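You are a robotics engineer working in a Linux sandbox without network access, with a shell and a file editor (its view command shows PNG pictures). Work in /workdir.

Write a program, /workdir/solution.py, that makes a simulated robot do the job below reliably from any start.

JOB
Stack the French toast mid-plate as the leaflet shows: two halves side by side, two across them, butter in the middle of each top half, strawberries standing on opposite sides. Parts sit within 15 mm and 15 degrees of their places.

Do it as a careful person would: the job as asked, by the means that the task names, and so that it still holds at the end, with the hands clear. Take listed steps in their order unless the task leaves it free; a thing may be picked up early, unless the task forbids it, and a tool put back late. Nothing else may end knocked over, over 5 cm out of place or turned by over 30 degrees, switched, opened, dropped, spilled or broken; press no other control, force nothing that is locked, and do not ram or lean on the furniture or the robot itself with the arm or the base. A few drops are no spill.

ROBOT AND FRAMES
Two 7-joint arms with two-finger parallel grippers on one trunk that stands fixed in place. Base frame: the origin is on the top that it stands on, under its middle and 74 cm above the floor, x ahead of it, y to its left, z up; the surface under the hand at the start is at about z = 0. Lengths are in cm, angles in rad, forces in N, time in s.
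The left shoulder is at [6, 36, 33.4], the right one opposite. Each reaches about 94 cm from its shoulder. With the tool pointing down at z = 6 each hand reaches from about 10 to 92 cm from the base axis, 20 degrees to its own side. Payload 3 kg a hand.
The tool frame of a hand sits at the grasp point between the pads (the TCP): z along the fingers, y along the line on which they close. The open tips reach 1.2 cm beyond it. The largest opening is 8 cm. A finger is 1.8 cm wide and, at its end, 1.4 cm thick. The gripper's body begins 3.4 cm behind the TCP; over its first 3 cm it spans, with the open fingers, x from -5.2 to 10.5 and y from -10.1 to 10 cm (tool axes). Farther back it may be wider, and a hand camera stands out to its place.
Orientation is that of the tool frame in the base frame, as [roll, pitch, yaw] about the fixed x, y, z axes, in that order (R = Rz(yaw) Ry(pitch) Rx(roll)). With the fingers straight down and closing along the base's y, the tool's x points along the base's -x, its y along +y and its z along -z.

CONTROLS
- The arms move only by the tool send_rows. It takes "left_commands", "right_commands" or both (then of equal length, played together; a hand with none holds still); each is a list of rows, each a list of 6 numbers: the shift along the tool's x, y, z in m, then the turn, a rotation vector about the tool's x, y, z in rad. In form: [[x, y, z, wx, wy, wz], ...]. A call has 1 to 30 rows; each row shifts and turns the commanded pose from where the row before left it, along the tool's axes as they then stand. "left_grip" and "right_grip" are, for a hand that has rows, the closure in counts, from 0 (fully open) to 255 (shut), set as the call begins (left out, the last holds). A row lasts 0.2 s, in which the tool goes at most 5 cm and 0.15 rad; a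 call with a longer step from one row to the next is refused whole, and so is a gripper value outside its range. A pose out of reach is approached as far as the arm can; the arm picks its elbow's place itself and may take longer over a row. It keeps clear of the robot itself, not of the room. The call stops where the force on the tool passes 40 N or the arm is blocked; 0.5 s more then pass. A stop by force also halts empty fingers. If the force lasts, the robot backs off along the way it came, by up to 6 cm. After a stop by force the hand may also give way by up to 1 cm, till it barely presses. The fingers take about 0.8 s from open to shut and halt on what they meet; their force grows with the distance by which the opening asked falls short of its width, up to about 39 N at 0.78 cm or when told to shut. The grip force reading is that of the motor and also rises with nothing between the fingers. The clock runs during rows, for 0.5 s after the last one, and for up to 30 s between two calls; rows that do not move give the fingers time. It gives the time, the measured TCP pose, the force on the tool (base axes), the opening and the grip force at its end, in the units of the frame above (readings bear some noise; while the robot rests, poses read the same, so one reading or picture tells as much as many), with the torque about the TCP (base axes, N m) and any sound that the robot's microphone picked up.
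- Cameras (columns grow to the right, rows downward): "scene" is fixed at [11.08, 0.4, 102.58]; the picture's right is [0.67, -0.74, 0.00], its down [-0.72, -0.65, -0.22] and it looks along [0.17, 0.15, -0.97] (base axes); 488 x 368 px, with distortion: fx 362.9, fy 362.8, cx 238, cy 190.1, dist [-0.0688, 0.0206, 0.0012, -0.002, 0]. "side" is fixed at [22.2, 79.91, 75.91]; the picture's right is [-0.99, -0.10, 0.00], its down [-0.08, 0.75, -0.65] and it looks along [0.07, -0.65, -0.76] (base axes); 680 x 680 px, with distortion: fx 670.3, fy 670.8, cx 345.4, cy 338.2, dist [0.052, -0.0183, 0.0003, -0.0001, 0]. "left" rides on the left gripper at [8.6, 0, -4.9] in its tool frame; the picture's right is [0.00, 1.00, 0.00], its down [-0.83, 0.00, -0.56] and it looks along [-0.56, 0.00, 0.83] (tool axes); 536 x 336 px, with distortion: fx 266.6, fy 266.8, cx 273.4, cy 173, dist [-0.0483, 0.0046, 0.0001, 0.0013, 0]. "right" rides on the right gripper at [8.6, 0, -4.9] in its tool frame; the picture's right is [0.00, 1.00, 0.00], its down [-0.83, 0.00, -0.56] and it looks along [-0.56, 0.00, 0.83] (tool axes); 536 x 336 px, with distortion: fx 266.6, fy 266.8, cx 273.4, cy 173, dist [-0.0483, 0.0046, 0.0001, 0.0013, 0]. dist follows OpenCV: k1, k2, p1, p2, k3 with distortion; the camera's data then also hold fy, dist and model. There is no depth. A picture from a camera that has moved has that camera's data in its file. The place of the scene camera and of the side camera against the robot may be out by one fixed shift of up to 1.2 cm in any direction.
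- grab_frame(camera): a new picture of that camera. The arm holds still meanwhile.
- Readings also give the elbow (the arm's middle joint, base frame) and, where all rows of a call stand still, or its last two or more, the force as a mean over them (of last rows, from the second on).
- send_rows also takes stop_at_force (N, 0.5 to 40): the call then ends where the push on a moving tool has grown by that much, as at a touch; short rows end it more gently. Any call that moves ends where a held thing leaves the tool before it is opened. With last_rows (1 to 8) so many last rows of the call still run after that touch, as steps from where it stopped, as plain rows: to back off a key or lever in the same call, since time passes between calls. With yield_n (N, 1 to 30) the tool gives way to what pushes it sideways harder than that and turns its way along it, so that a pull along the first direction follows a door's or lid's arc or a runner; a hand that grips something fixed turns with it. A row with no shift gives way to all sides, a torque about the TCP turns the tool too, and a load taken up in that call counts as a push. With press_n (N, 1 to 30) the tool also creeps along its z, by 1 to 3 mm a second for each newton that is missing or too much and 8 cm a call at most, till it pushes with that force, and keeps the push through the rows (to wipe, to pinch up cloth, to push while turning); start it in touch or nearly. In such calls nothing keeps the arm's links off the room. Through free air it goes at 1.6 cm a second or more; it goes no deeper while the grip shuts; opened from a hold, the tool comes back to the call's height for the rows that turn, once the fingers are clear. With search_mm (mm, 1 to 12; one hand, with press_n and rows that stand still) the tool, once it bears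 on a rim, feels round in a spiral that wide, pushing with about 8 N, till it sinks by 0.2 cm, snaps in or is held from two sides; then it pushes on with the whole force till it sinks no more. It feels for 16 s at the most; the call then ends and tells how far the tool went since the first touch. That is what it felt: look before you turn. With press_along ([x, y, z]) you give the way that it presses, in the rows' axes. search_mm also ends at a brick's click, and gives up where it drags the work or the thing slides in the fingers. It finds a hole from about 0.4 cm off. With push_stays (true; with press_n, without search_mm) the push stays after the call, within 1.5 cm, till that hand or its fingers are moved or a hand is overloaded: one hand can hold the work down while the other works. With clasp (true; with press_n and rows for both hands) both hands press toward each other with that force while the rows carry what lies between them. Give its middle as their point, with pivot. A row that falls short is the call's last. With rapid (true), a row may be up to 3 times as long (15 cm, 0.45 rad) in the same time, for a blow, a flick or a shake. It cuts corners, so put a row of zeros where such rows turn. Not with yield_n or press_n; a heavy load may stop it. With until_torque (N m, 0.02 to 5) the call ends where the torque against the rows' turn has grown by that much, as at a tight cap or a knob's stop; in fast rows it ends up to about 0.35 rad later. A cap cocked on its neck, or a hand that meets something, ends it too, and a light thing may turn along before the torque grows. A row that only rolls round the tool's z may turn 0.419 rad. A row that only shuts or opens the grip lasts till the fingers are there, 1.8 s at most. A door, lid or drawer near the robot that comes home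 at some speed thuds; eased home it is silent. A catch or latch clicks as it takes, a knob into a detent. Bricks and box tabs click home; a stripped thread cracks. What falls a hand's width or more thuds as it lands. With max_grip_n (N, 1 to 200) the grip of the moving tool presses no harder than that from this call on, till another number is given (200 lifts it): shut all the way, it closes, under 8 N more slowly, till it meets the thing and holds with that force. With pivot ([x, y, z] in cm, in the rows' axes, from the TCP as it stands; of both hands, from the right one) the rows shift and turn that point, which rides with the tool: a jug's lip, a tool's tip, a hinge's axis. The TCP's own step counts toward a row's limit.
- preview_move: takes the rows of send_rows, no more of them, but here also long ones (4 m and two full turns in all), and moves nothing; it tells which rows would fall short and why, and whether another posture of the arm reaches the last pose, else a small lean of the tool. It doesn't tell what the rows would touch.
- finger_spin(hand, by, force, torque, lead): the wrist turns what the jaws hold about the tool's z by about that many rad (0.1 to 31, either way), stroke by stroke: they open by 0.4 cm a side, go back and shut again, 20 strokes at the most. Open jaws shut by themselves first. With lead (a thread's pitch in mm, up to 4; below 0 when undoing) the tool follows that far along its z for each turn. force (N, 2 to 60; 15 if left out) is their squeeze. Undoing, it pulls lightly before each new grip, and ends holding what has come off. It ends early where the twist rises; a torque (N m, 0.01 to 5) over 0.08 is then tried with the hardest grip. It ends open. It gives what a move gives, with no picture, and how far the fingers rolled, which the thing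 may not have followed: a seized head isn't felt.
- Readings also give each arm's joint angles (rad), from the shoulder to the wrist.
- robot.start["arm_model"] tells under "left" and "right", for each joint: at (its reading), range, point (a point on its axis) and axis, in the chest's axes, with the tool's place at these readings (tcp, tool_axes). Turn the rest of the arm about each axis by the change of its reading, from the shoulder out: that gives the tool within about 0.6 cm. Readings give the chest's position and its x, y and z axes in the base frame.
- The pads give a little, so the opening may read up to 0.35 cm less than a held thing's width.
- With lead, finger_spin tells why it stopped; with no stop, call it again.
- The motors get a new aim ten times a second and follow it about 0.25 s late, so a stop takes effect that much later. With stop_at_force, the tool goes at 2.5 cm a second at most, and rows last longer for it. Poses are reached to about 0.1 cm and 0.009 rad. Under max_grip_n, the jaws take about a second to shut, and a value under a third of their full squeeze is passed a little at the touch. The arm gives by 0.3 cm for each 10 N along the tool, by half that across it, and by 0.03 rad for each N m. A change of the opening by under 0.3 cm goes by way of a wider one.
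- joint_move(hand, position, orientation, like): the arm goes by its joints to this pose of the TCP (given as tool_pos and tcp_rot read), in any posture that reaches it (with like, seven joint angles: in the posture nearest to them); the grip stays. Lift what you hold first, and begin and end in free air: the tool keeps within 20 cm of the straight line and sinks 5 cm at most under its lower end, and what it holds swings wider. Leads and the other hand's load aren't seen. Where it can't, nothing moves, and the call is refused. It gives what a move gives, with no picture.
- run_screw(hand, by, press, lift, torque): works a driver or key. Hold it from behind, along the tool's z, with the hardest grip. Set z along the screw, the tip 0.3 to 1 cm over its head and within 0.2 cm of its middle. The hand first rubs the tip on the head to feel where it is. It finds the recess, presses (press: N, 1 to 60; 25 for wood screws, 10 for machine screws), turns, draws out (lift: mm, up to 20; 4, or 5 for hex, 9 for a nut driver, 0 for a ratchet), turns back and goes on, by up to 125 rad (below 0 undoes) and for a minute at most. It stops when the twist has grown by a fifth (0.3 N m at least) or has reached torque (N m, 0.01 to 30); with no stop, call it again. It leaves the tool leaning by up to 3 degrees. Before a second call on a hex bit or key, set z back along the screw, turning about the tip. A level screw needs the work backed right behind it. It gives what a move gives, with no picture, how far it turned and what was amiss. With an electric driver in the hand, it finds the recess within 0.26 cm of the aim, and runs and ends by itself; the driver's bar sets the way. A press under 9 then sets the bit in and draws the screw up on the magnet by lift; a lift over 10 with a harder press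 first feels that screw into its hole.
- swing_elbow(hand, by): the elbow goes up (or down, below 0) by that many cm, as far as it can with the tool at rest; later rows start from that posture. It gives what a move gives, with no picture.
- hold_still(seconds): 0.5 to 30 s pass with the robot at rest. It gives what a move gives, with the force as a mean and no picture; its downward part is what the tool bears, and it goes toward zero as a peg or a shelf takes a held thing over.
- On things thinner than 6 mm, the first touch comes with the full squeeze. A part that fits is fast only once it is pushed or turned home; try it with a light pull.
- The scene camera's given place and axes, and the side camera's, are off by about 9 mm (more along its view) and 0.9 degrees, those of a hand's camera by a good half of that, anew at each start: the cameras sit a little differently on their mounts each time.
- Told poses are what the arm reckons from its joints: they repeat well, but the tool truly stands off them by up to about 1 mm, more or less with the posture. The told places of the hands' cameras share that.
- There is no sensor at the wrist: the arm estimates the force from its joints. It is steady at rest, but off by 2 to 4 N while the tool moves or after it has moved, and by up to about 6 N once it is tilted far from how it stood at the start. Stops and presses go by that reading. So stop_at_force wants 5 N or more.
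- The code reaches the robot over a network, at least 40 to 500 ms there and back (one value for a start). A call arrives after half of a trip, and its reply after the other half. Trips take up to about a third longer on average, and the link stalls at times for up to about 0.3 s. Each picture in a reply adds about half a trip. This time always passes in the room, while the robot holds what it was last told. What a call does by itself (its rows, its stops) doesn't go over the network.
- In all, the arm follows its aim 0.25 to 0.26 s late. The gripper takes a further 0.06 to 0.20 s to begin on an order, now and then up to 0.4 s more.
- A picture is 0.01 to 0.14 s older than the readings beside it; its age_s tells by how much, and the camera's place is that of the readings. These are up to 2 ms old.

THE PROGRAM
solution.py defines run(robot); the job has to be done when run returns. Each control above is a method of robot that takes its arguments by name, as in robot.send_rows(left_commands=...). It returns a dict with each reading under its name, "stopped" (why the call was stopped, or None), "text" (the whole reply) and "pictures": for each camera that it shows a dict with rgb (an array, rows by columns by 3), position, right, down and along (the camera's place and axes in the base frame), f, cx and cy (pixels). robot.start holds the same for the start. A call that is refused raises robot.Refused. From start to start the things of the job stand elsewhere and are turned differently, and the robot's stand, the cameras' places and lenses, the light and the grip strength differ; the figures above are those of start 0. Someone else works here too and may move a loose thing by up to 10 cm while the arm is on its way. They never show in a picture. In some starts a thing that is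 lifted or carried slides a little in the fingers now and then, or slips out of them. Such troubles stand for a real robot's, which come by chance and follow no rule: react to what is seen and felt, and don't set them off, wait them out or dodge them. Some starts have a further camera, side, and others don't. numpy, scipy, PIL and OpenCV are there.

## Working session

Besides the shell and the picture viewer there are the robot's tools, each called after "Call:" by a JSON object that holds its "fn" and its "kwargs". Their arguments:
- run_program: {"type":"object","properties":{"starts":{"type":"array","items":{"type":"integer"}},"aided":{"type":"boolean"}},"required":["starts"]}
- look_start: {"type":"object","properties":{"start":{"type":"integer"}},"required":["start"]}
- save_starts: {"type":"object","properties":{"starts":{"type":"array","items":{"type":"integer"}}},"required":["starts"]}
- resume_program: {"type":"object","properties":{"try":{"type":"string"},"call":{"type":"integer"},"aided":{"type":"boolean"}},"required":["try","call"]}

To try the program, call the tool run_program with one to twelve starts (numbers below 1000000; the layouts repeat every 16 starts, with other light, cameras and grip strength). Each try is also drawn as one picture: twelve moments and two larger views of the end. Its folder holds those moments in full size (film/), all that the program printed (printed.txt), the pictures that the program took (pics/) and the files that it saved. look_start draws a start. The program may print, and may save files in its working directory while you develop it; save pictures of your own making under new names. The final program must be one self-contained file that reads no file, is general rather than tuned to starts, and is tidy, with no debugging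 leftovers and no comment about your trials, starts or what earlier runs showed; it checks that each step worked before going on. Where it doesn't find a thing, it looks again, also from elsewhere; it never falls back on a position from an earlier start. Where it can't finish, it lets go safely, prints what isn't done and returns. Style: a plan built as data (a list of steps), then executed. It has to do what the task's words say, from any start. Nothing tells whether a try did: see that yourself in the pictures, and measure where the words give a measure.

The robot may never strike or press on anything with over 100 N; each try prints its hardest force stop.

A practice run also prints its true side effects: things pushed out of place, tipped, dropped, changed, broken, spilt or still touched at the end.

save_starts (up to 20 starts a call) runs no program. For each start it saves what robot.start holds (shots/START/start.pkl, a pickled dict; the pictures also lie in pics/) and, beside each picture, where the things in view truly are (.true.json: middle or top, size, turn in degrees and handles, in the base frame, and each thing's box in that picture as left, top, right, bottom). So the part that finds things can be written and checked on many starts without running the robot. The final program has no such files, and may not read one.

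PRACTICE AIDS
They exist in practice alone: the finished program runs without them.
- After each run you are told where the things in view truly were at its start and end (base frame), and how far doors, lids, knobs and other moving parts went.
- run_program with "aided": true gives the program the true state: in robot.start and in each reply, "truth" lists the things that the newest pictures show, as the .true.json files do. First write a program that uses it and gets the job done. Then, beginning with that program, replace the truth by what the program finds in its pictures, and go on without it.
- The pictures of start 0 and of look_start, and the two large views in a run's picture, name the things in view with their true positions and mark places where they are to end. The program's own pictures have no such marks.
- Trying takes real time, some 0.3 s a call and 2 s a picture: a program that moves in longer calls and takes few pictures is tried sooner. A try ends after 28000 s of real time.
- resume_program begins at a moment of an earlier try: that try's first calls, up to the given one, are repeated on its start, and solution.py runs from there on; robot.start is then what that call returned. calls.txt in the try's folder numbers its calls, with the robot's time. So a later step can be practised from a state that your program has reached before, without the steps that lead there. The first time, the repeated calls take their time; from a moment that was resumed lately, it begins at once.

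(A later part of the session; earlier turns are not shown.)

```bash
cd /workdir; cat src/p5_plan.py
```

```text
# ---------------------------------------------------------------- choosing grasps, paths and viewpoints

TIP_ROOM = 0.25    # between the fingertips and the floor
SET_DOWN = 0.08    # between a part and the floor as it is let go
LIFT = 2.5         # how far the hand goes straight up from a part
LET_GO = 0.6       # by how much the fingers open then
WAIST = {TOAST: np.zeros(3), BUTTER: np.zeros(3), BERRY: -0.8 * UP}
SETTLES = {TOAST: 30, BUTTER: 36, BERRY: 27}  # degrees of tilt from which a part comes to rest the right way up
FINGER_ENDS = np.tile(FINGER[:, 2] > -1, 2)
LEANS = np.array([-42, -38, -34, -30, -24, -16, -8, 0, 8, 16, 24, 32, 39, 45, 50, 54, 58, 62])


def shifted(pose, by):
    return pose[0] + by, pose[1]


def pressure(room, ample, least):
    return (np.maximum(1 - room / ample, 0) ** 2).sum(0) + NO_WAY * (room < least).any(0)


def crowding(scene, p, R, gap):
    """Cost of hand poses by how near the fingers and the hand's body come to things."""
    rows, fingers = scene.clearances(hand_points(p, R, gap)), 2 * len(FINGER)
    return pressure(rows[..., :fingers].min(-1), 0.7, 0.12) + 1.5 * pressure(rows[..., fingers:].min(-1), 1.5, 0.35)


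def effort(scene, arm, p, R, cost, lifts=(0.0, LIFT + 0.5)):
    """Adds the strain on the arm at these poses and above them; also gives the postures at the last lift."""
    stretch = np.maximum(np.linalg.norm(p[:, :2] - arm.base, axis=1) - 55, 0) / 20
    crossing = np.clip(-0.1 * np.sign(arm.base[1]) * p[:, 1] - 0.4, 0, 1.5) * np.clip(2.6 - 0.1 * p[:, 0], 0, 1)
    cost = cost + 0.3 * stretch ** 2 + 0.8 * crossing + 0.15 * (arm is not scene.working)
    for at, facing in (pose for balked, pose in scene.balks if balked is arm):
        cost += 2.5 * np.exp(-dot(p - at, p - at) / 18 ** 2 - turn_size(R @ facing.T) ** 2)
    postures = np.zeros((len(p), 7))
    for lift in lifts:
        open_ = np.flatnonzero(cost < NO_WAY)
        if len(open_):
            postures[open_], strain = arm.postures(p[open_] + lift * UP, R[open_])
            cost[open_] += strain / len(lifts) + NO_WAY * (strain >= NO_WAY)
            cost[open_] += 0.5 * pressure(scene.link_clearance(arm, postures[open_])[None], 3.0, 0.5)
    return cost, postures


def passable(scene, arm, q, poses, gap, load=np.zeros((0, 3)), room=1.0):
    """The posture after going through these poses with this much room, or as much as both ends have; else None."""
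    ps, Rs = densify(poses, step=1.5)
    ps, Rs = np.vstack([poses[0][0], ps]), np.concatenate([poses[0][1][None], Rs])
    points = np.concatenate([hand_points(ps, Rs, gap), ps[:, None] + load @ inverse(Rs)], 1)
    rooms = scene.clearances(points).min(-1)
    if (rooms < np.minimum(np.minimum(rooms[:, :1], rooms[:, -1:]) - 0.15, room)).any():
        return None
    qs = arm.follow(q, *densify(poses))
    if qs is None:
        return None
    links = scene.link_clearance(arm, qs)
    return qs[-1] if links.min() >= min(links[0] - 0.3, 0.3) else None


def routes(arm, start, goal, q_start, q_goal):
    """Ways between two poses: the straight one, and the curve that evenly moving joints would give."""
    yield [goal]
    share = np.linspace(0, 1, int(np.abs(q_goal - q_start).max() / 0.25) + 3)[1:-1]
    ps, Rs, *_ = arm.frames(q_start + share[:, None] * (q_goal - q_start))
    ps[:, 2] = start[0][2] + share * (goal[0][2] - start[0][2])
    yield [*zip(ps, Rs), goal]


def raised(scene, arm, pose, height):
    """The pose lifted to this height, and aside if the arm or the hand needs that; with its posture."""
    outward = unit(np.append(pose[0][:2] - arm.base, 0))
    aside = np.vstack([np.array([0, 2, 4, 7, 11, -4])[:, None] * outward, 2 * X, 4 * X, -4 * X])
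    ps = pose[0] + max(height - pose[0][2], 0) * UP + aside
    Rs = np.tile(pose[1], (len(ps), 1, 1))
    cost = crowding(scene, ps, Rs, WIDEST) + 0.06 * np.linalg.norm((ps - pose[0])[:, :2], axis=1)
    cost, postures = effort(scene, arm, ps, Rs, cost, lifts=(0.0,))
    return (ps[cost.argmin()], pose[1]), postures[cost.argmin()]


def row_ways(scene, arm, start, q, goal, posture, gap):
    """Clear paths for an empty hand that end in about as good a posture as this, the lowest first."""
    for height in (0, 13, 19, 26):
        (up, q_up), (over, q_over) = (raised(scene, arm, pose, height) if pose[0][2] < height else (pose, joints)
                                      for pose, joints in ((start, q), (goal, posture)))
        for way in routes(arm, up, over, q_up, q_over):
            end = passable(scene, arm, q, [start, up, *way, goal], gap, room=2.0)
            if end is not None and arm.strain(end) < arm.strain(posture) + 0.5 and abs(end[6] - posture[6]) < 1.2:
                yield [up, *way, goal]


def swing_ways(scene, arm, start, goal):
    """Poses and postures high over the table, from the start to the goal, between which the joints may move freely."""
    hub = np.array([33, 0.8 * arm.base[1], 0]), tool_turn(0)
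    for height in (18, 25, 33):
        for poses in ((start, goal), (start, hub, goal)):
            stops = [raised(scene, arm, pose, height) for pose in poses]
            qs = np.concatenate([np.linspace(a[1], b[1], 25) for a, b in zip(stops, stops[1:])])
            if np.delete(scene.clearances(hand_points(*arm.frames(qs)[:2], WIDEST)), 1, 0).min() > 5.0:
                yield stops


@dataclass
class Grasp:
    hand: str
    p: np.ndarray
    R: np.ndarray
    lean: float
    gap: float    # the opening on the way down
    width: float  # of the part between the fingers
    cost: float

    @property
    def pose(self):
        return self.p, self.R


def closing_yaws(part):
    """Yaws of the tool at which level fingers would meet the part squarely, each with a cost for how askew."""
    if part.kind is BERRY and part.upright:
        return [(yaw, 0.0) for yaw in range(0, 360, 15)]
    if part.kind is BERRY:
        across = np.degrees(np.arctan2(part.R[1, 2], part.R[0, 2]))
        return [(across + side + off, 0.025 * abs(off)) for side in (0, 180) for off in (-30, -12, 0, 12, 30)]
    axes = [part.R[:, 1]] if part.kind is TOAST and abs(part.R[2, 1]) < 0.7 else part.R.T[1 * (part.kind is TOAST):]
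    sides = [(90, 0.0), (270, 0.0)] + [(135, 1.5), (315, 1.5)] * (part.kind is BUTTER and bool(part.upright))
    return [(np.degrees(np.arctan2(axis[1], axis[0])) + side, 2 * abs(axis[2]) + cost)
            for axis in axes if abs(axis[2]) < 0.7 for side, cost in sides]


def grasps(scene, arms, part):
    """The ways to take hold of a part."""
    yaws = np.array(closing_yaws(part))
    extras, alongs = [0] if part.kind is BERRY else [0, 0.4, 0.8], [0, -1.6, 1.6] if part.kind is TOAST else [0]
    which, lean, extra, along, play = lattice(range(len(yaws)), LEANS, extras, alongs, [1.7, 1.0]).T
    yaw, askew = yaws[which.astype(int)].T
    R = tool_turn(yaw, lean)
    waist = part.p + (WAIST[part.kind] + along[:, None] * X) @ part.R.T
    width = np.ptp(R[:, :, 1] @ part.points().T, axis=1)
    p = waist - 0.6 * R[:, :, 2]
    tips = (p[:, None] + FINGER @ inverse(R))[..., 2].min(1)
    rise = np.maximum(part.bottom + TIP_ROOM - tips, 0) + extra
    p = p + rise[:, None] * UP
    gap = np.minimum(width + play, WIDEST)
    cost = crowding(scene, p, R, gap) + askew + 1.2 * rise ** 2 + 0.5 * (lean / 45) ** 2 + 0.4 * np.abs(along)
    cost += NO_WAY * (rise + tips > part.points()[:, 2].max() - 0.65)
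    found = []
    for hand, arm in arms.items():
        costs = effort(scene, arm, p, R, cost)[0]
        found += [Grasp(hand, p[i], R[i], lean[i], gap[i], width[i], costs[i]) for i in np.flatnonzero(costs < NO_WAY)]
    return sorted(found, key=lambda grasp: grasp.cost)


def in_tool(part, grasp):
    """The part's pose in the tool frame."""
    return Thing(part.kind, (part.p - grasp.p) @ grasp.R, grasp.R.T @ part.R)


def tilts_when_held(held, R):
    cosine = (R @ held.R)[..., 2, 2]
    return np.degrees(np.arccos(np.clip(cosine if held.kind is BERRY else np.abs(cosine), -1, 1)))


def resting_spots(scene, arm, part):
    """Free level spots for setting a part down on the way, on the table, the board or the pan; with their costs."""
    radius = part.kind.size[0] / 2 + 0.9
    ring = rings([(radius, 0)], 12)
    spots = lattice(np.arange(14, 40, 1.5), np.arange(-64, 56, 1.5), [0])
    reach = np.linalg.norm(spots[:, :2] - arm.base, axis=1)
    cost = 0.025 * np.linalg.norm(spots - part.p, axis=1) + (np.maximum(np.abs(reach - 46) - 10, 0) / 12) ** 2
    for other in scene.all(PLATE, *PARTS):
        room = np.linalg.norm((spots - other.p)[:, :2], axis=1) - other.kind.size[0] / 2 - radius
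        cost += pressure(room[None], 4.0, 0.5)
    cost += 2 * pressure(scene.clearances(spots + 3 * UP)[1:2], 18.0, 6.0)
    chosen = []
    for i in np.argsort(cost):
        if cost[i] < NO_WAY and len(chosen) < 14 and all(np.linalg.norm((spots[i] - p)[:2]) > 4 for p, _ in chosen):
            floors = [max(scene.floors(point, reach=0)) for point in spots[i] + ring]
            if np.ptp(floors) < 0.05 and floors[0] < 1.5 and (floors[0] or scene.clutter_distance(spots[i]) > radius + 1):
                chosen.append((spots[i] + floors[0] * UP, cost[i]))
    return chosen


def releases(scene, arm, part, grasp, spots, turns, cost):
    """Tool poses that set the held part down with its middle over each spot (on its floor); with their costs."""
    held = in_tool(part, grasp)
    lowest = (held.points() @ inverse(turns))[..., 2].min(1)
    tips = (FINGER @ inverse(turns))[..., 2].min(1)
    height = np.maximum(SET_DOWN - lowest, 0.8 * TIP_ROOM - tips)
    p = spots - (turns @ held.p) * [1, 1, 0] + height[:, None] * UP
    cost = cost + crowding(scene, p, turns, grasp.width + LET_GO) + 3 * (height + lowest - SET_DOWN) ** 2
    body = p[:, None] + held.points()[::3] @ inverse(turns)
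    body[..., 2] = np.maximum(body[..., 2], spots[:, None, 2] + 0.5)
    cost += NO_WAY * (scene.clearances(body).min((0, 2)) < 0.05)
    cost[np.argsort(cost)[250:]] = NO_WAY
    cost += 0.04 * turn_size(turns @ grasp.R.T)
    cost = effort(scene, arm, p, turns, cost)[0]
    best = best_of_each([i for i in np.argsort(cost)[:60] if cost[i] < NO_WAY], lambda i: tuple(spots[i]), 3)
    return [(grasp.cost + cost[i], grasp, (p[i], turns[i])) for i in best]


def best_of_each(options, key, count):
    """The first few options of each sort."""
    seen, chosen = Counter(), []
    for option in options:
        seen[key(option)] += 1
        if seen[key(option)] <= count:
            chosen.append(option)
    return chosen


def direct_options(scene, arms, part, choices, spots, yaw):
    """Grasps and releases that take an upright part to one of these spots, the first by preference."""
    which, more = lattice(range(len(spots)), np.arange(0, 360, part.kind.symmetry or 15)).T
    options = []
    for grasp in best_of_each(choices, lambda grasp: (grasp.hand, grasp.lean), 2):
        if part.kind is BERRY or abs(grasp.R[:, 1] @ part.R[:, 2]) < 0.5:
            turns = turn(UP, yaw - part.yaw + more) @ grasp.R
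            options += releases(scene, arms[grasp.hand], part, grasp, spots[which.astype(int)], turns, 1.0 * which)
    return options


def staging_options(scene, arms, part, choices, righting):
    """Grasps and releases that take a part to a free spot, either righting it or leaving it as it lies."""
    def leans(grasp):
        if not righting:
            return [(grasp.lean, 0.0)]
        tilts = tilts_when_held(in_tool(part, grasp), tool_turn(0, LEANS))
        return [(lean, 2.5 * (tilt / SETTLES[part.kind]) ** 3) for lean, tilt in zip(LEANS, tilts)
                if tilt <= SETTLES[part.kind]]

    def promise(grasp):
        return grasp.cost + min(cost + 0.1 * max(-30 - lean, lean - 48, 0) for lean, cost in leans(grasp))

    spots = {hand: resting_spots(scene, arm, part) for hand, arm in arms.items()}
    useful = sorted((grasp for grasp in choices if leans(grasp) and spots[grasp.hand]), key=promise)
    options = []
    for grasp in best_of_each(best_of_each(useful, lambda g: (g.hand, g.lean), 1), lambda g: g.hand, 4):
        ways = [(spot, yaw, lean, spot_cost + lean_cost) for spot, spot_cost in spots[grasp.hand]
                for yaw in range(0, 360, 30) for lean, lean_cost in sorted(leans(grasp), key=lambda item: abs(item[0]))[:4]]
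        places, yaws, tips, costs = map(np.array, zip(*ways))
        options += releases(scene, arms[grasp.hand], part, grasp, places, tool_turn(yaws, tips), costs)
    return options


@dataclass
class Move:
    """One move of a part, by carrying it or by pushing it."""
    part: Thing
    hand: str
    gap: float
    hover: tuple
    posture: np.ndarray  # at the hover
    path: list           # from the first touch of the part to the last
    result: Thing        # the part after it
    width: float = None  # between the fingers; None for a push


def way_in(scene, arm, pose, gap):
    """A pose above this one, its posture, and the posture after coming down from there (None if blocked)."""
    hover, posture = raised(scene, arm, pose, pose[0][2] + 7.5)
    return hover, posture, passable(scene, arm, posture, [hover, shifted(pose, LIFT * UP), pose], gap)


def connect(scene, arm, part, grasp, release):
    """The move with the lowest clear path from a grasp to a release, or None."""
    rest, held = scene.without(part), in_tool(part, grasp)
    load = held.points()[::2]
    hover, posture, q = way_in(scene, arm, grasp.pose, grasp.gap)
    if q is None:
        return None
    result = Thing(part.kind, release[0] + release[1] @ held.p, release[1] @ held.R)
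    result.R = result.at_rest()
    result.p[2] += rest.floors(result.p)[-1] - result.bottom
    for height in (4.5, 6.0, 7.5, 9.0, 11.0, 14.0):
        if height < max(grasp.p[2], release[0][2]) + LIFT:
            continue
        lifted, over = shifted(grasp.pose, LIFT * UP), shifted(release, LIFT * UP)
        (start, q_start), (goal, q_goal) = (raised(rest, arm, pose, height) for pose in (lifted, over))
        for way in routes(arm, start, goal, q_start, q_goal):
            path = [grasp.pose, lifted, start, *way, over, release]
            ends = np.array([p + np.vstack([load, HAND_BODY]) @ R.T for p, R in (start, goal)])
            if np.delete(rest.clearances(ends), [1, 3], 0).min() > 1.3 and all(
                    passable(rest, arm, at, poses, grasp.width, load, room) is not None
                    for at, poses, room in ((q_start, [start, *way], 1.3), (q, path, 0.2))):
                return Move(part, grasp.hand, grasp.gap, hover, posture, path, result, grasp.width)
    return None


def carries(scene, arms, part, options, alike):
    """The best of these options that have a clear path, with no more than so many to the same place."""
    options = best_of_each(sorted(options, key=lambda option: option[0]), lambda o: tuple(o[2][0] // 3), alike)
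    moves = (connect(scene, arms[grasp.hand], part, grasp, release) for _, grasp, release in options[:14])
    return filter(None, moves)


def pushes(scene, arms, part, goal, direction):
    """Moves that slide a part along a direction till it lies as the goal does: with both fingers, or one's back."""
    rest, across = scene.without(part), np.cross(UP, direction)
    quarter, lean = lattice(range(4), LEANS).T
    R = tool_turn(np.degrees(np.arctan2(direction[1], direction[0])) + 90 * quarter, lean)
    gap = np.where(quarter % 2, 0, np.clip(np.ptp(goal.points() @ across) - 3.6, 0, 5))
    ends = finger_points(gap)[:, FINGER_ENDS] @ inverse(R)
    middle = (part.p * [1, 1, 0] - (ends @ across).mean(1)[:, None] * across
              + (part.bottom + 0.45 - ends[..., 2].min(1))[:, None] * UP)
    start, end = (middle + (((thing.points() - part.p) @ direction).min() - (ends @ direction).max(1) - run_up)[:, None]
                  * direction for thing, run_up in ((part, 0.8), (goal, 0)))
    cost = crowding(scene, start, R, gap) + crowding(rest, end, R, gap) + (lean / 20) ** 2 + 2 * (quarter % 2)
    cost += NO_WAY * (R[:, :, 2] @ direction < -0.01)
    costs = {hand: effort(scene, arm, end, R, cost)[0] for hand, arm in arms.items()}
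    for cost, hand, i in sorted((cost, hand, i) for hand in arms for i, cost in enumerate(costs[hand]))[:10]:
        path = [(start[i], R[i]), (end[i], R[i])]
        hover, posture, q = way_in(scene, arms[hand], path[0], gap[i])
        if cost < NO_WAY and q is not None and passable(rest, arms[hand], q, path, gap[i], room=0.15) is not None:
            yield Move(part, hand, gap[i], hover, posture, path, goal)


def shoves(scene, arms, part):
    """Pushes that slide a part into the open."""
    rest = scene.without(part)
    sides = [unit(axis * [1, 1, 0]) for axis in part.R.T if abs(axis[2]) < 0.7]
    for length in (3.0, 5.0, 7.5):
        for direction in sides + [-side for side in sides]:
            body = part.points() + np.linspace(0, length, 8)[:, None, None] * direction
            body[..., 2] = np.maximum(body[..., 2], part.bottom + 0.4)
            rooms = rest.clearances(body).min(-1)
            if (rooms > np.minimum(rooms[:, :1] - 0.1, 0.2)).all():
                goal = Thing(part.kind, part.p + length * direction, part.R)
                yield from islice(pushes(scene, arms, part, goal, direction), 1)


def advances(scene, arms, part, spots, yaw):
    """Moves that bring a part to one of the spots or, if it is not upright, right it."""
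    choices, rest = grasps(scene, arms, part), scene.without(part)
    if part.upright:
        return carries(scene, arms, part, direct_options(rest, arms, part, choices, spots, yaw), 14)
    return carries(scene, arms, part, staging_options(rest, arms, part, choices, righting=True), 3)


def stagings(scene, arms, part):
    """Moves that take a part, as it lies, to a free spot."""
    return carries(scene, arms, part, staging_options(scene.without(part), arms, part, grasps(scene, arms, part), False), 1)


def detours(scene, arms, part, spots, yaw, loose):
    """Moves of a part, or of a loose one in its way, after which it can be advanced, or picked up if it now cannot."""
    def freed(scene, part):
        return any(advances(scene, arms, part, spots, yaw)) or stuck and any(stagings(scene, arms, part))

    stuck = not any(stagings(scene, arms, part))
    near = (other for other in loose if other is not part and np.linalg.norm(other.p - [part.p, spots[0]], axis=1).min() < 16)
    blockers = (other for other in near if freed(scene.without(other), part))
    for move in chain(islice(stagings(scene, arms, part), 5), shoves(scene, arms, part),
                      chain.from_iterable(islice(stagings(scene, arms, other), 8) for other in blockers)):
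        after = replace(scene, things=[move.result if thing is move.part else thing for thing in scene.things])
        if freed(after, move.result if move.part is part else part):
            yield move


def viewpoints(scene, arms, joints, target, distance, earlier):
    """Hands, tool poses and postures that show a point from about this far, unlike the earlier views; the best first."""
    yaw, lean, aside, far = lattice(range(0, 360, 20), [0, 12, 23, 34], [-0.33, 0, 0.33], [1.0, 1.3]).T
    R = tool_turn(yaw, lean)
    sight = (distance * far)[:, None] * apply(R, unit(CAMERA_ALONG + aside[:, None] * Y))
    p = target - sight - R @ CAMERA_AT
    line = target + 1.5 * UP - np.linspace(0.1, 1, 10)[:, None, None] * sight
    cost = 1.5 * (far - 1) + 0.3 * np.abs(aside) + 4.0 * (1 + unit(sight)[:, 2])
    cost += 2.0 * (scene.clearances(line).min((0, 1)) < 1.0)
    cost += pressure(scene.clearances(hand_points(p, R, WIDEST)).min(-1), 5.0, 2.5)
    for view in earlier:
        cost += 3.0 * np.maximum(1 - np.linalg.norm(unit(sight) - unit(target - view.p), axis=1) / 0.7, 0)
    found = []
    for hand in joints:
        costs, postures = effort(scene, arms[hand], p, R, cost, lifts=(0.0,))
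        costs += 0.2 * np.linalg.norm(postures - joints[hand], axis=1) + 0.6 * (arms[hand] is not scene.working)
        found += [(costs[i], hand, (p[i], R[i]), postures[i]) for i in np.argsort(costs)[:6] if costs[i] < NO_WAY]
    return [way[1:] for way in sorted(found, key=lambda way: way[0])]
```

```bash
cd /workdir; cat src/p6_motion.py src/p7_job.py
```

```text
# ---------------------------------------------------------------- moving

SQUEEZE = 4.0  # N; well under what dents soft food


class Trouble(Exception):
    """A move did not go as planned."""


class Hands:
    """The robot's controls, in terms of tool poses (position, rotation matrix)."""

    def __init__(self, robot):
        self.robot = robot
        self.reading = robot.start
        self.arms = {hand: Arm(robot.start, hand) for hand in HANDS}
        self.aim = {hand: self.pose(hand) for hand in HANDS}
        self.cameras = {hand: Camera() for hand in HANDS}
        self.shut = set()  # the hands that were closed on a part

    def pose(self, hand):
        turned = Rotation.from_euler("xyz", self.reading[f"{hand}_tcp_rot"]).as_matrix()
        return np.array(self.reading[f"{hand}_tool_pos"]), turned

    def joints(self, hand):
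        return np.array(self.reading[f"{hand}_joint angles"])

    def gap(self, hand):
        return self.reading[f"{hand}_finger_gap"]

    def squeeze(self, hand):
        return self.reading[f"{hand}_grip_force"]

    def rows(self, hand, poses, step, angle):
        start = self.aim[hand]
        ps, Rs = densify([start, *poses], step, angle)
        before_p, before_R = np.vstack([start[0], ps[:-1]]), np.concatenate([start[1][None], Rs[:-1]])
        return np.hstack([apply(inverse(before_R), ps - before_p) / 100, to_vector(inverse(before_R) @ Rs)]).tolist()

    def reaches(self, hand, poses):
        """Whether the robot expects to get through these poses from where the hand is."""
        for step, angle in ((4, 0.25), (8, 0.5), (20, 1.0), (400, 4.0)):
            rows = self.rows(hand, poses, step, angle)
            if len(rows) <= 30:
                break
        try:
            answer = self.robot.preview_move(**{f"{hand}_commands": rows})["text"]
        except self.robot.Refused:
            return False
        if "no clear posture" in answer:
            raise Trouble(f"the {hand} hand cannot get there in any way")
        return "fall short" not in answer

    def arrive(self, hand, goal):
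        """Takes the measured pose as the start of the next move, so that errors do not add up."""
        way, stopped = np.linalg.norm(goal[0] - self.aim[hand][0]), self.reading["stopped"]
        if stopped and hand in self.shut:
            self.wait()
        p, R = self.aim[hand] = self.pose(hand)
        if stopped:
            raise Trouble(stopped)
        if np.linalg.norm(p - goal[0]) > 0.5 + 0.02 * way or turn_size(R.T @ goal[1]) > 0.05:
            raise Trouble(f"the {hand} hand fell short")

    def move(self, hand, poses, step=3.5, angle=0.13, **options):
        rows = self.rows(hand, poses, step, angle)
        if np.abs(rows).max() < 1e-5:
            return
        for first in range(0, len(rows), 30):
            self.reading = self.robot.send_rows(**{f"{hand}_commands": rows[first:first + 30]}, **options)
            if self.reading["stopped"]:
                break
        self.arrive(hand, poses[-1])

    def swing(self, hand, pose, posture):
        """Goes by the joints, to end in this posture; false if the robot finds no way."""
        try:
            self.reading = self.robot.joint_move(hand=hand, position=pose[0].tolist(), like=posture.tolist(),
                                                 orientation=Rotation.from_matrix(pose[1]).as_euler("xyz").tolist())
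        except self.robot.Refused:
            return False
        self.arrive(hand, pose)
        return True

    def grip(self, hand, gap):
        order = {f"{hand}_commands": [[0.0] * 6], f"{hand}_grip": int(round(255 * (1 - np.clip(gap / WIDEST, 0, 1))))}
        self.reading = self.robot.send_rows(**order, max_grip_n=SQUEEZE)
        if self.reading["stopped"]:
            self.wait()
            self.aim[hand] = self.pose(hand)

    def wait(self):
        """Gives the fingers time to come to rest."""
        self.reading = self.robot.hold_still(seconds=1.5)

    def pinch(self, hand, width):
        self.grip(hand, 0)
        self.shut.add(hand)
        if self.gap(hand) > width + 0.5:
            raise Trouble("the fingers met something wider than the part")
        if self.gap(hand) < width - 0.7:
            raise Trouble("the fingers closed on too little")

    def holding(self, hand):
        return hand in self.shut and self.gap(hand) > 1.0

    def let_go(self, hand):
        self.grip(hand, self.gap(hand) + LET_GO)
        self.shut.discard(hand)

    def lower(self, hand, pose, step, force):
        """Comes gently to a pose, or as near as it can before it touches; gives the distance left."""
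        for _ in range(2):
            try:
                self.move(hand, [pose], step=step, stop_at_force=force)
            except Trouble:
                pass
            left = np.linalg.norm(self.aim[hand][0] - pose[0])
            if left < 0.25:
                break
        return left

    def look(self, hand):
        picture = self.robot.grab_frame(camera=hand)["pictures"][hand]
        return View(picture, self.cameras[hand], self.pose(hand), self.gap(hand))
# ---------------------------------------------------------------- skills

PARKING = {"left": (np.array([32.0, 62, 34]), tool_turn(45)), "right": (np.array([32.0, -62, 34]), tool_turn(-45))}
LOOKOUTS = [("left", 42, 35, 0), ("left", 14, 35, 0), ("right", -18, 35, 0), ("right", -48, 35, 0)]  # hand, y, z, yaw
MORE_LOOKOUTS = [("right", -62, 24, -60), ("right", -36, 22, 90), ("right", -10, 24, 60), ("left", -14, 24, -90),
                 ("left", 10, 24, -60), ("left", 36, 22, -90), ("left", 60, 24, 60)]
FINGER_ROOM = np.array([0.95, 1.4])  # how far outside its place a toast half is set down, to leave room for a finger
GOOD_ENOUGH = (1.2, 12)              # cm and degrees


@dataclass(frozen=True)
class Place:
    """Where a part is to end, from the middle of the plate."""
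    name: str
    kind: Kind
    x: float
    y: float
    floor: float
    yaw: float = 0


class Job:
    """What the steps of the plan are made of: getting about, looking, and moving parts."""

    def __init__(self, robot):
        self.hands = Hands(robot)
        self.arms = self.hands.arms
        self.scene = Scene([arm.base for arm in self.arms.values()])
        self.parked = set()
        self.finished = set()    # steps that have been seen to hold
        self.tries = Counter()   # of each step
        self.misses = Counter()  # of each part
        self.alarm = 0 * UP      # where a part last seemed to have left its place
        self.sharp = set()       # things seen from close by since the last move of a part

    # getting about

    def travel(self, hand, goal, posture):
        """Takes an empty hand to a pose and posture, once the other one is out of its way."""
        for other in set(HANDS) - {hand} - self.parked:
            self.park(other)
        self.parked.discard(hand)
        self.scene.working = self.arms[hand]
        try:
            self.go(hand, goal, posture)
        except Trouble:
            self.scene.balks.append((self.arms[hand], goal))
            raise

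    def go(self, hand, goal, posture):
        hands, arm = self.hands, self.arms[hand]
        for way in islice(row_ways(self.scene, arm, hands.aim[hand], hands.joints(hand), goal, posture, hands.gap(hand)), 3):
            if hands.reaches(hand, way):
                return hands.move(hand, way)
        for (up, _), *stops in islice(swing_ways(self.scene, arm, hands.aim[hand], goal), 3):
            hands.move(hand, [up])
            if all(hands.swing(hand, *stop) for stop in stops):
                return hands.move(hand, [goal])
        raise Trouble(f"no clear way for the {hand} hand")

    def park(self, hand):
        p, R = PARKING[hand]
        self.go(hand, (p, R), self.arms[hand].postures(p[None], R[None])[0][0])
        self.parked.add(hand)

    def withdraw(self, hand):
        """Lifts a hand away from whatever it is at."""
        pose = self.hands.aim[hand]
        self.hands.move(hand, [shifted(pose, LIFT * UP)], step=0.8)
        self.hands.move(hand, [raised(self.scene, self.arms[hand], pose, pose[0][2] + 7.5)[0]], step=2.0)

    def recover(self):
        """Lets go and gets the hands off the table after a move has gone wrong."""
        for hand in set(HANDS) - self.parked:
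            with suppress(Trouble):
                if hand in self.hands.shut:
                    self.hands.let_go(hand)
                if self.hands.aim[hand][0][2] < 9:
                    self.withdraw(hand)

    def clear_hands(self):
        for hand in set(HANDS) - self.parked:
            with suppress(Trouble):
                self.park(hand)

    # looking

    def look(self, hand, wide=True):
        """A picture from where the hand is, as a rule with the fingers well out of the way."""
        if wide and self.hands.gap(hand) < WIDEST - 0.5:
            self.hands.grip(hand, WIDEST)
        view = self.hands.look(hand)
        view.note_dishes(self.scene)
        return view

    def views_from(self, lookouts):
        for hand, y, z, yaw in lookouts:
            p, R = np.array([32.0, y, z]), tool_turn(yaw, 25)
            with suppress(Trouble):
                self.travel(hand, (p, R), self.arms[hand].postures(p[None], R[None])[0][0])
                yield self.look(hand)

    def views_of(self, target, distance, count, hands=HANDS, earlier=()):
        """The earlier pictures and so many more of a point, all from different sides."""
        views = list(earlier)
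        for _ in range(count):
            joints = {hand: self.hands.joints(hand) for hand in hands}
            for hand, pose, posture in viewpoints(self.scene, self.arms, joints, target, distance, views):
                with suppress(Trouble):
                    self.travel(hand, pose, posture)
                    views.append(self.look(hand))
                    break
        return views

    def search(self, kind, wanted):
        """Looks over the table from one place after another, till the wanted thing is known."""
        for view in self.views_from(LOOKOUTS + MORE_LOOKOUTS):
            self.observe([view])
            if wanted():
                return
        raise Trouble(f"no {kind.name} in sight")

    def observe(self, views, focus=()):
        """Updates the scene; if the plate has been moved, what lay on it is expected to have gone along."""
        before = {plate: plate.p for plate in self.scene.all(PLATE)}
        update(self.scene, views, focus, GROUND)
        for plate, was in before.items():
            for part in self.scene.all(*PARTS) if np.linalg.norm(plate.p - was) > 0.6 else []:
                if np.linalg.norm((part.p - was)[:2]) < PLATE.size[0] / 2:
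                    part.p, part.views = part.p + plate.p - was, []
        update(self.scene, views, focus, PARTS)

    def surprise(self, part, views):
        return Matcher(views, self.scene.without(part), part.kind).surprise(part)

    def inspect(self, part):
        """Looks closely at a part and at what is loose around it; and again, from further off, if it seems amiss."""
        views = self.views_of(part.p, 23 if part.kind is TOAST else 19, 2)
        if self.surprise(part, views) > ODD:
            views = self.views_of(part.p, 28, 2, earlier=views)
        focus = {part} | {other for other in self.loose() + self.scene.all(BOARD) if other.distance(part.p) < 6}
        self.observe(views, focus)
        self.sharp |= {thing for thing in focus if sum(in_sight(thing, view) for view in views) > 1} | {part}

    # where things stand

    def spot(self, place):
        return self.scene.all(PLATE)[0].p * [1, 1, 0] + [place.x, place.y, place.floor]

    def occupant(self, place, within):
        """The part that is upright at a place, within so many cm and degrees; or None."""
        for part in self.scene.all(place.kind):
            period = place.kind.symmetry
            askew = abs((part.yaw - place.yaw + period / 2) % period - period / 2) if period else 0
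            off = part.p - self.spot(place) - place.kind.size[2] / 2 * UP
            if part.upright and abs(off[2]) < 0.6 and np.linalg.norm(off[:2]) < within[0] and askew < within[1]:
                return part
        return None

    def holds(self, step):
        """Whether a step is done. One that was done before, or was tried often, need not be so exact."""
        if step.place is None:
            return step in self.finished
        lenient = step in self.finished or self.tries[step] >= 3
        return bool(self.occupant(step.place, np.maximum(step.within, GOOD_ENOUGH) if lenient else step.within))

    def loose(self):
        placed = [self.occupant(step.place, np.maximum(step.within, GOOD_ENOUGH)) for step in self.finished
                  if step.act is Job.put and self.holds(step)]
        return [part for part in self.scene.all(*PARTS) if part not in placed]

    # moving parts

    def perform(self, options):
        """Makes the best move that the arm can do, and looks at the outcome; options gives the moves, best first."""
        for _ in range(5):
            move = next(options(), None)
            if move is None:
                break
            if move.part not in self.sharp:
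                return self.inspect(move.part)
            if self.get_ready(move):
                return self.make(move)
        raise Trouble("no way to get at the part")

    def get_ready(self, move):
        """Brings the hand over the part; false if the robot does not expect to manage the move."""
        with suppress(Trouble):
            self.travel(move.hand, move.hover, move.posture)
            if self.hands.reaches(move.hand, [shifted(move.path[0], LIFT * UP), *move.path]):
                return True
        self.scene.balks += [(self.arms[move.hand], pose) for pose in (move.path[0], move.path[-1])]
        return False

    def make(self, move):
        self.sharp.clear()
        self.finished.discard(PLAN[-1])
        self.confirm(move.part, self.look(move.hand))
        self.hands.grip(move.hand, move.gap)
        self.hands.move(move.hand, [shifted(move.path[0], LIFT * UP)], step=2.0)
        self.confirm(move.part, self.look(move.hand, wide=False))
        if self.hands.lower(move.hand, move.path[0], 0.3, 7) > 0.35:
            raise Trouble("the fingers met something on the way down")
        if move.width:
            self.carry(move)
        else:
            self.push(move)
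        self.withdraw(move.hand)
        self.inspect(move.result)

    def confirm(self, part, view):
        """Makes sure that a part is still in place, unless a closer look has already refuted such a doubt."""
        if self.surprise(part, [view]) > DENIED and np.linalg.norm(part.p - self.alarm) > 0.4:
            self.alarm = part.p
            raise Trouble(f"the {part.kind.name} does not seem to be where it was")

    def push(self, move):
        self.hands.lower(move.hand, move.path[1], 0.25, 6)
        self.scene.things[self.scene.things.index(move.part)] = move.result
        start, end = move.path
        self.hands.move(move.hand, [shifted(self.hands.aim[move.hand], 0.5 * unit(start[0] - end[0]))], step=0.5)

    def carry(self, move):
        """Takes a part along its path and lets go; where the way is blocked, it goes back to where it lay."""
        hands, hand = self.hands, move.hand
        hands.pinch(hand, move.width)
        self.scene.things.remove(move.part)
        try:
            self.deliver(hand, move.path[1:])
            self.scene.things.append(move.result)
        except Trouble:
            if hands.holding(hand):
                ps, Rs = densify(move.path)
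                reached = np.argmin(np.linalg.norm(ps - hands.aim[hand][0], axis=1) + 9 * turn_size(Rs @ hands.aim[hand][1].T))
                self.deliver(hand, [*zip(ps[:reached][::-1], Rs[:reached][::-1]), move.path[0]])
                self.scene.things.append(move.part)
            else:
                lost = hands.aim[hand][0]
                hands.let_go(hand)
                self.withdraw(hand)
                self.observe(self.views_of(lost * [1, 1, 0] + 2 * UP, 30, 2))
            raise

    def deliver(self, hand, path):
        hands = self.hands
        hands.move(hand, [*path[:-1], shifted(path[-1], LIFT * UP)], step=2.2, angle=0.11)
        if not hands.holding(hand):
            raise Trouble("the part slipped out of the fingers")
        if hands.lower(hand, path[-1], 0.18, 6) > 1.1:
            raise Trouble("something is under the part")
        hands.let_go(hand)

    # the steps

    def look_around(self, _):
        """Finds the things, and checks both hand cameras on the plate."""
        hands, scene = self.hands, self.scene
        for hand in HANDS:
            p, R = hands.aim[hand]
            hands.move(hand, [(np.array([min(p[0], 40), p[1], max(p[2], 34)]), R)])
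        survey = list(self.views_from(LOOKOUTS))
        update(scene, survey, kinds=[PLATE, PAN])
        if not scene.all(PLATE):
            self.search(PLATE, lambda: scene.all(PLATE))
        plate = scene.all(PLATE)[0]
        for hand in reversed(HANDS):
            views = self.views_of(plate.p, 30, 3, [hand]) + [view for view in survey if view.camera is hands.cameras[hand]]
            calibrate(hands.cameras[hand], [view for view in views if in_sight(plate, view)], plate)
            for view in views:
                view.refresh()
        update(scene, survey, scene.all(PAN))
        map_clutter(scene, survey)
        self.finished.add(PLAN[0])

    def put(self, place):
        """One move toward having a part at this place: to the place itself if that can be done."""
        def free():
            return [part for part in self.loose() if part.kind is place.kind]

        def bother(part):
            away = np.linalg.norm(part.p - spot)
            grasp_cost = min([grasp.cost for grasp in grasps(self.scene, self.arms, part)] + [8])
            return grasp_cost + 2 * (not part.upright) + 0.02 * away - 4 * (away < 11) + 1.5 * self.misses[part]

        if not free():
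            self.search(place.kind, free)
        spot = self.spot(place)
        part = min(free(), key=bother)
        if part not in self.sharp:
            self.inspect(part)
            if part not in free():
                return
        outward = unit(np.array([place.x, place.y, 0.0]))
        spots = self.spot(place) + (FINGER_ROOM if place.kind is TOAST else np.zeros(1))[:, None] * outward
        self.misses[part] += 1
        self.perform(lambda: chain(advances(self.scene, self.arms, part, spots, place.yaw),
                                   detours(self.scene, self.arms, part, spots, place.yaw, self.loose())))

    def close_up(self, place):
        """Pushes a toast half the rest of the way to its place."""
        part = self.occupant(place, SET_OUT)
        if part not in self.sharp:
            self.inspect(part)
            if part is not self.occupant(place, SET_OUT):
                return
        R, way = turn(UP, place.yaw), self.spot(place) - part.p
        sides = sorted((sign * R[:, axis] for axis in (0, 1) for sign in (1, -1)), key=lambda side: -side @ way)
        self.perform(lambda: chain.from_iterable(
            pushes(self.scene, self.arms, part, Thing(TOAST, part.p + max(side @ way, 0) * side, R), side)
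            for side in sides if side @ way > -0.2))

    def check(self, _):
        """Looks at the whole plate once more."""
        plate = self.scene.all(PLATE)[0]
        self.observe(self.views_of(plate.p + 2 * UP, 29, 2), [plate, *self.scene.all(BUTTER, BERRY)])
        self.finished.add(PLAN[-1])


# ---------------------------------------------------------------- the plan

@dataclass(frozen=True)
class Step:
    title: str
    act: Callable
    place: Place = None
    within: tuple = None  # cm and degrees off its place within which the part counts as there
    limit: int = 9        # of tries


NEAR_HALF = Place("near bottom half", TOAST, -2.7, 0, 0.5, yaw=90)
FAR_HALF = Place("far bottom half", TOAST, 2.7, 0, 0.5, yaw=90)
RIGHT_HALF = Place("right top half", TOAST, 0, -2.7, 2.7)
LEFT_HALF = Place("left top half", TOAST, 0, 2.7, 2.7)
RIGHT_BUTTER = Place("right butter", BUTTER, 0, -2.7, 4.9)
LEFT_BUTTER = Place("left butter", BUTTER, 0, 2.7, 4.9)
RIGHT_BERRY = Place("right strawberry", BERRY, 0, -7.8, 0.5)
LEFT_BERRY = Place("left strawberry", BERRY, 0, 7.8, 0.5)
SET_OUT, PUSHED_HOME, SET_DOWN_WELL = (2.3, 20), (0.5, 5), (0.9, 9)

PLAN = [
    Step("look over the table", Job.look_around, limit=3),
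    Step("set down the near bottom half", Job.put, NEAR_HALF, SET_OUT),
    Step("set down the far bottom half", Job.put, FAR_HALF, SET_OUT),
    Step("push the near bottom half home", Job.close_up, NEAR_HALF, PUSHED_HOME),
    Step("push the far bottom half home", Job.close_up, FAR_HALF, PUSHED_HOME),
    Step("set down the right top half", Job.put, RIGHT_HALF, SET_OUT),
    Step("set down the left top half", Job.put, LEFT_HALF, SET_OUT),
    Step("push the right top half home", Job.close_up, RIGHT_HALF, PUSHED_HOME),
    Step("push the left top half home", Job.close_up, LEFT_HALF, PUSHED_HOME),
    Step("lay butter on the right top half", Job.put, RIGHT_BUTTER, SET_DOWN_WELL, limit=14),
    Step("lay butter on the left top half", Job.put, LEFT_BUTTER, SET_DOWN_WELL, limit=14),
    Step("stand a strawberry on the right", Job.put, RIGHT_BERRY, SET_DOWN_WELL, limit=14),
    Step("stand a strawberry on the left", Job.put, LEFT_BERRY, SET_DOWN_WELL, limit=14),
    Step("check the finished plate", Job.check, limit=5),
]


def next_step(job):
    """The first step that does not hold; those before it are noted as finished."""
    for step in PLAN:
        if not job.holds(step):
            return step
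        job.finished.add(step)
    return None


def run(robot):
    job = Job(robot)
    while (step := next_step(job)) and job.tries[step] < step.limit:
        job.tries[step] += 1
        try:
            step.act(job, step.place)
        except Trouble as trouble:
            print(f"Could not {step.title}: {trouble}")
            job.recover()
    job.clear_hands()
    if step:
        print("Not done: " + "; ".join(later.title for later in PLAN[PLAN.index(step):]))
```

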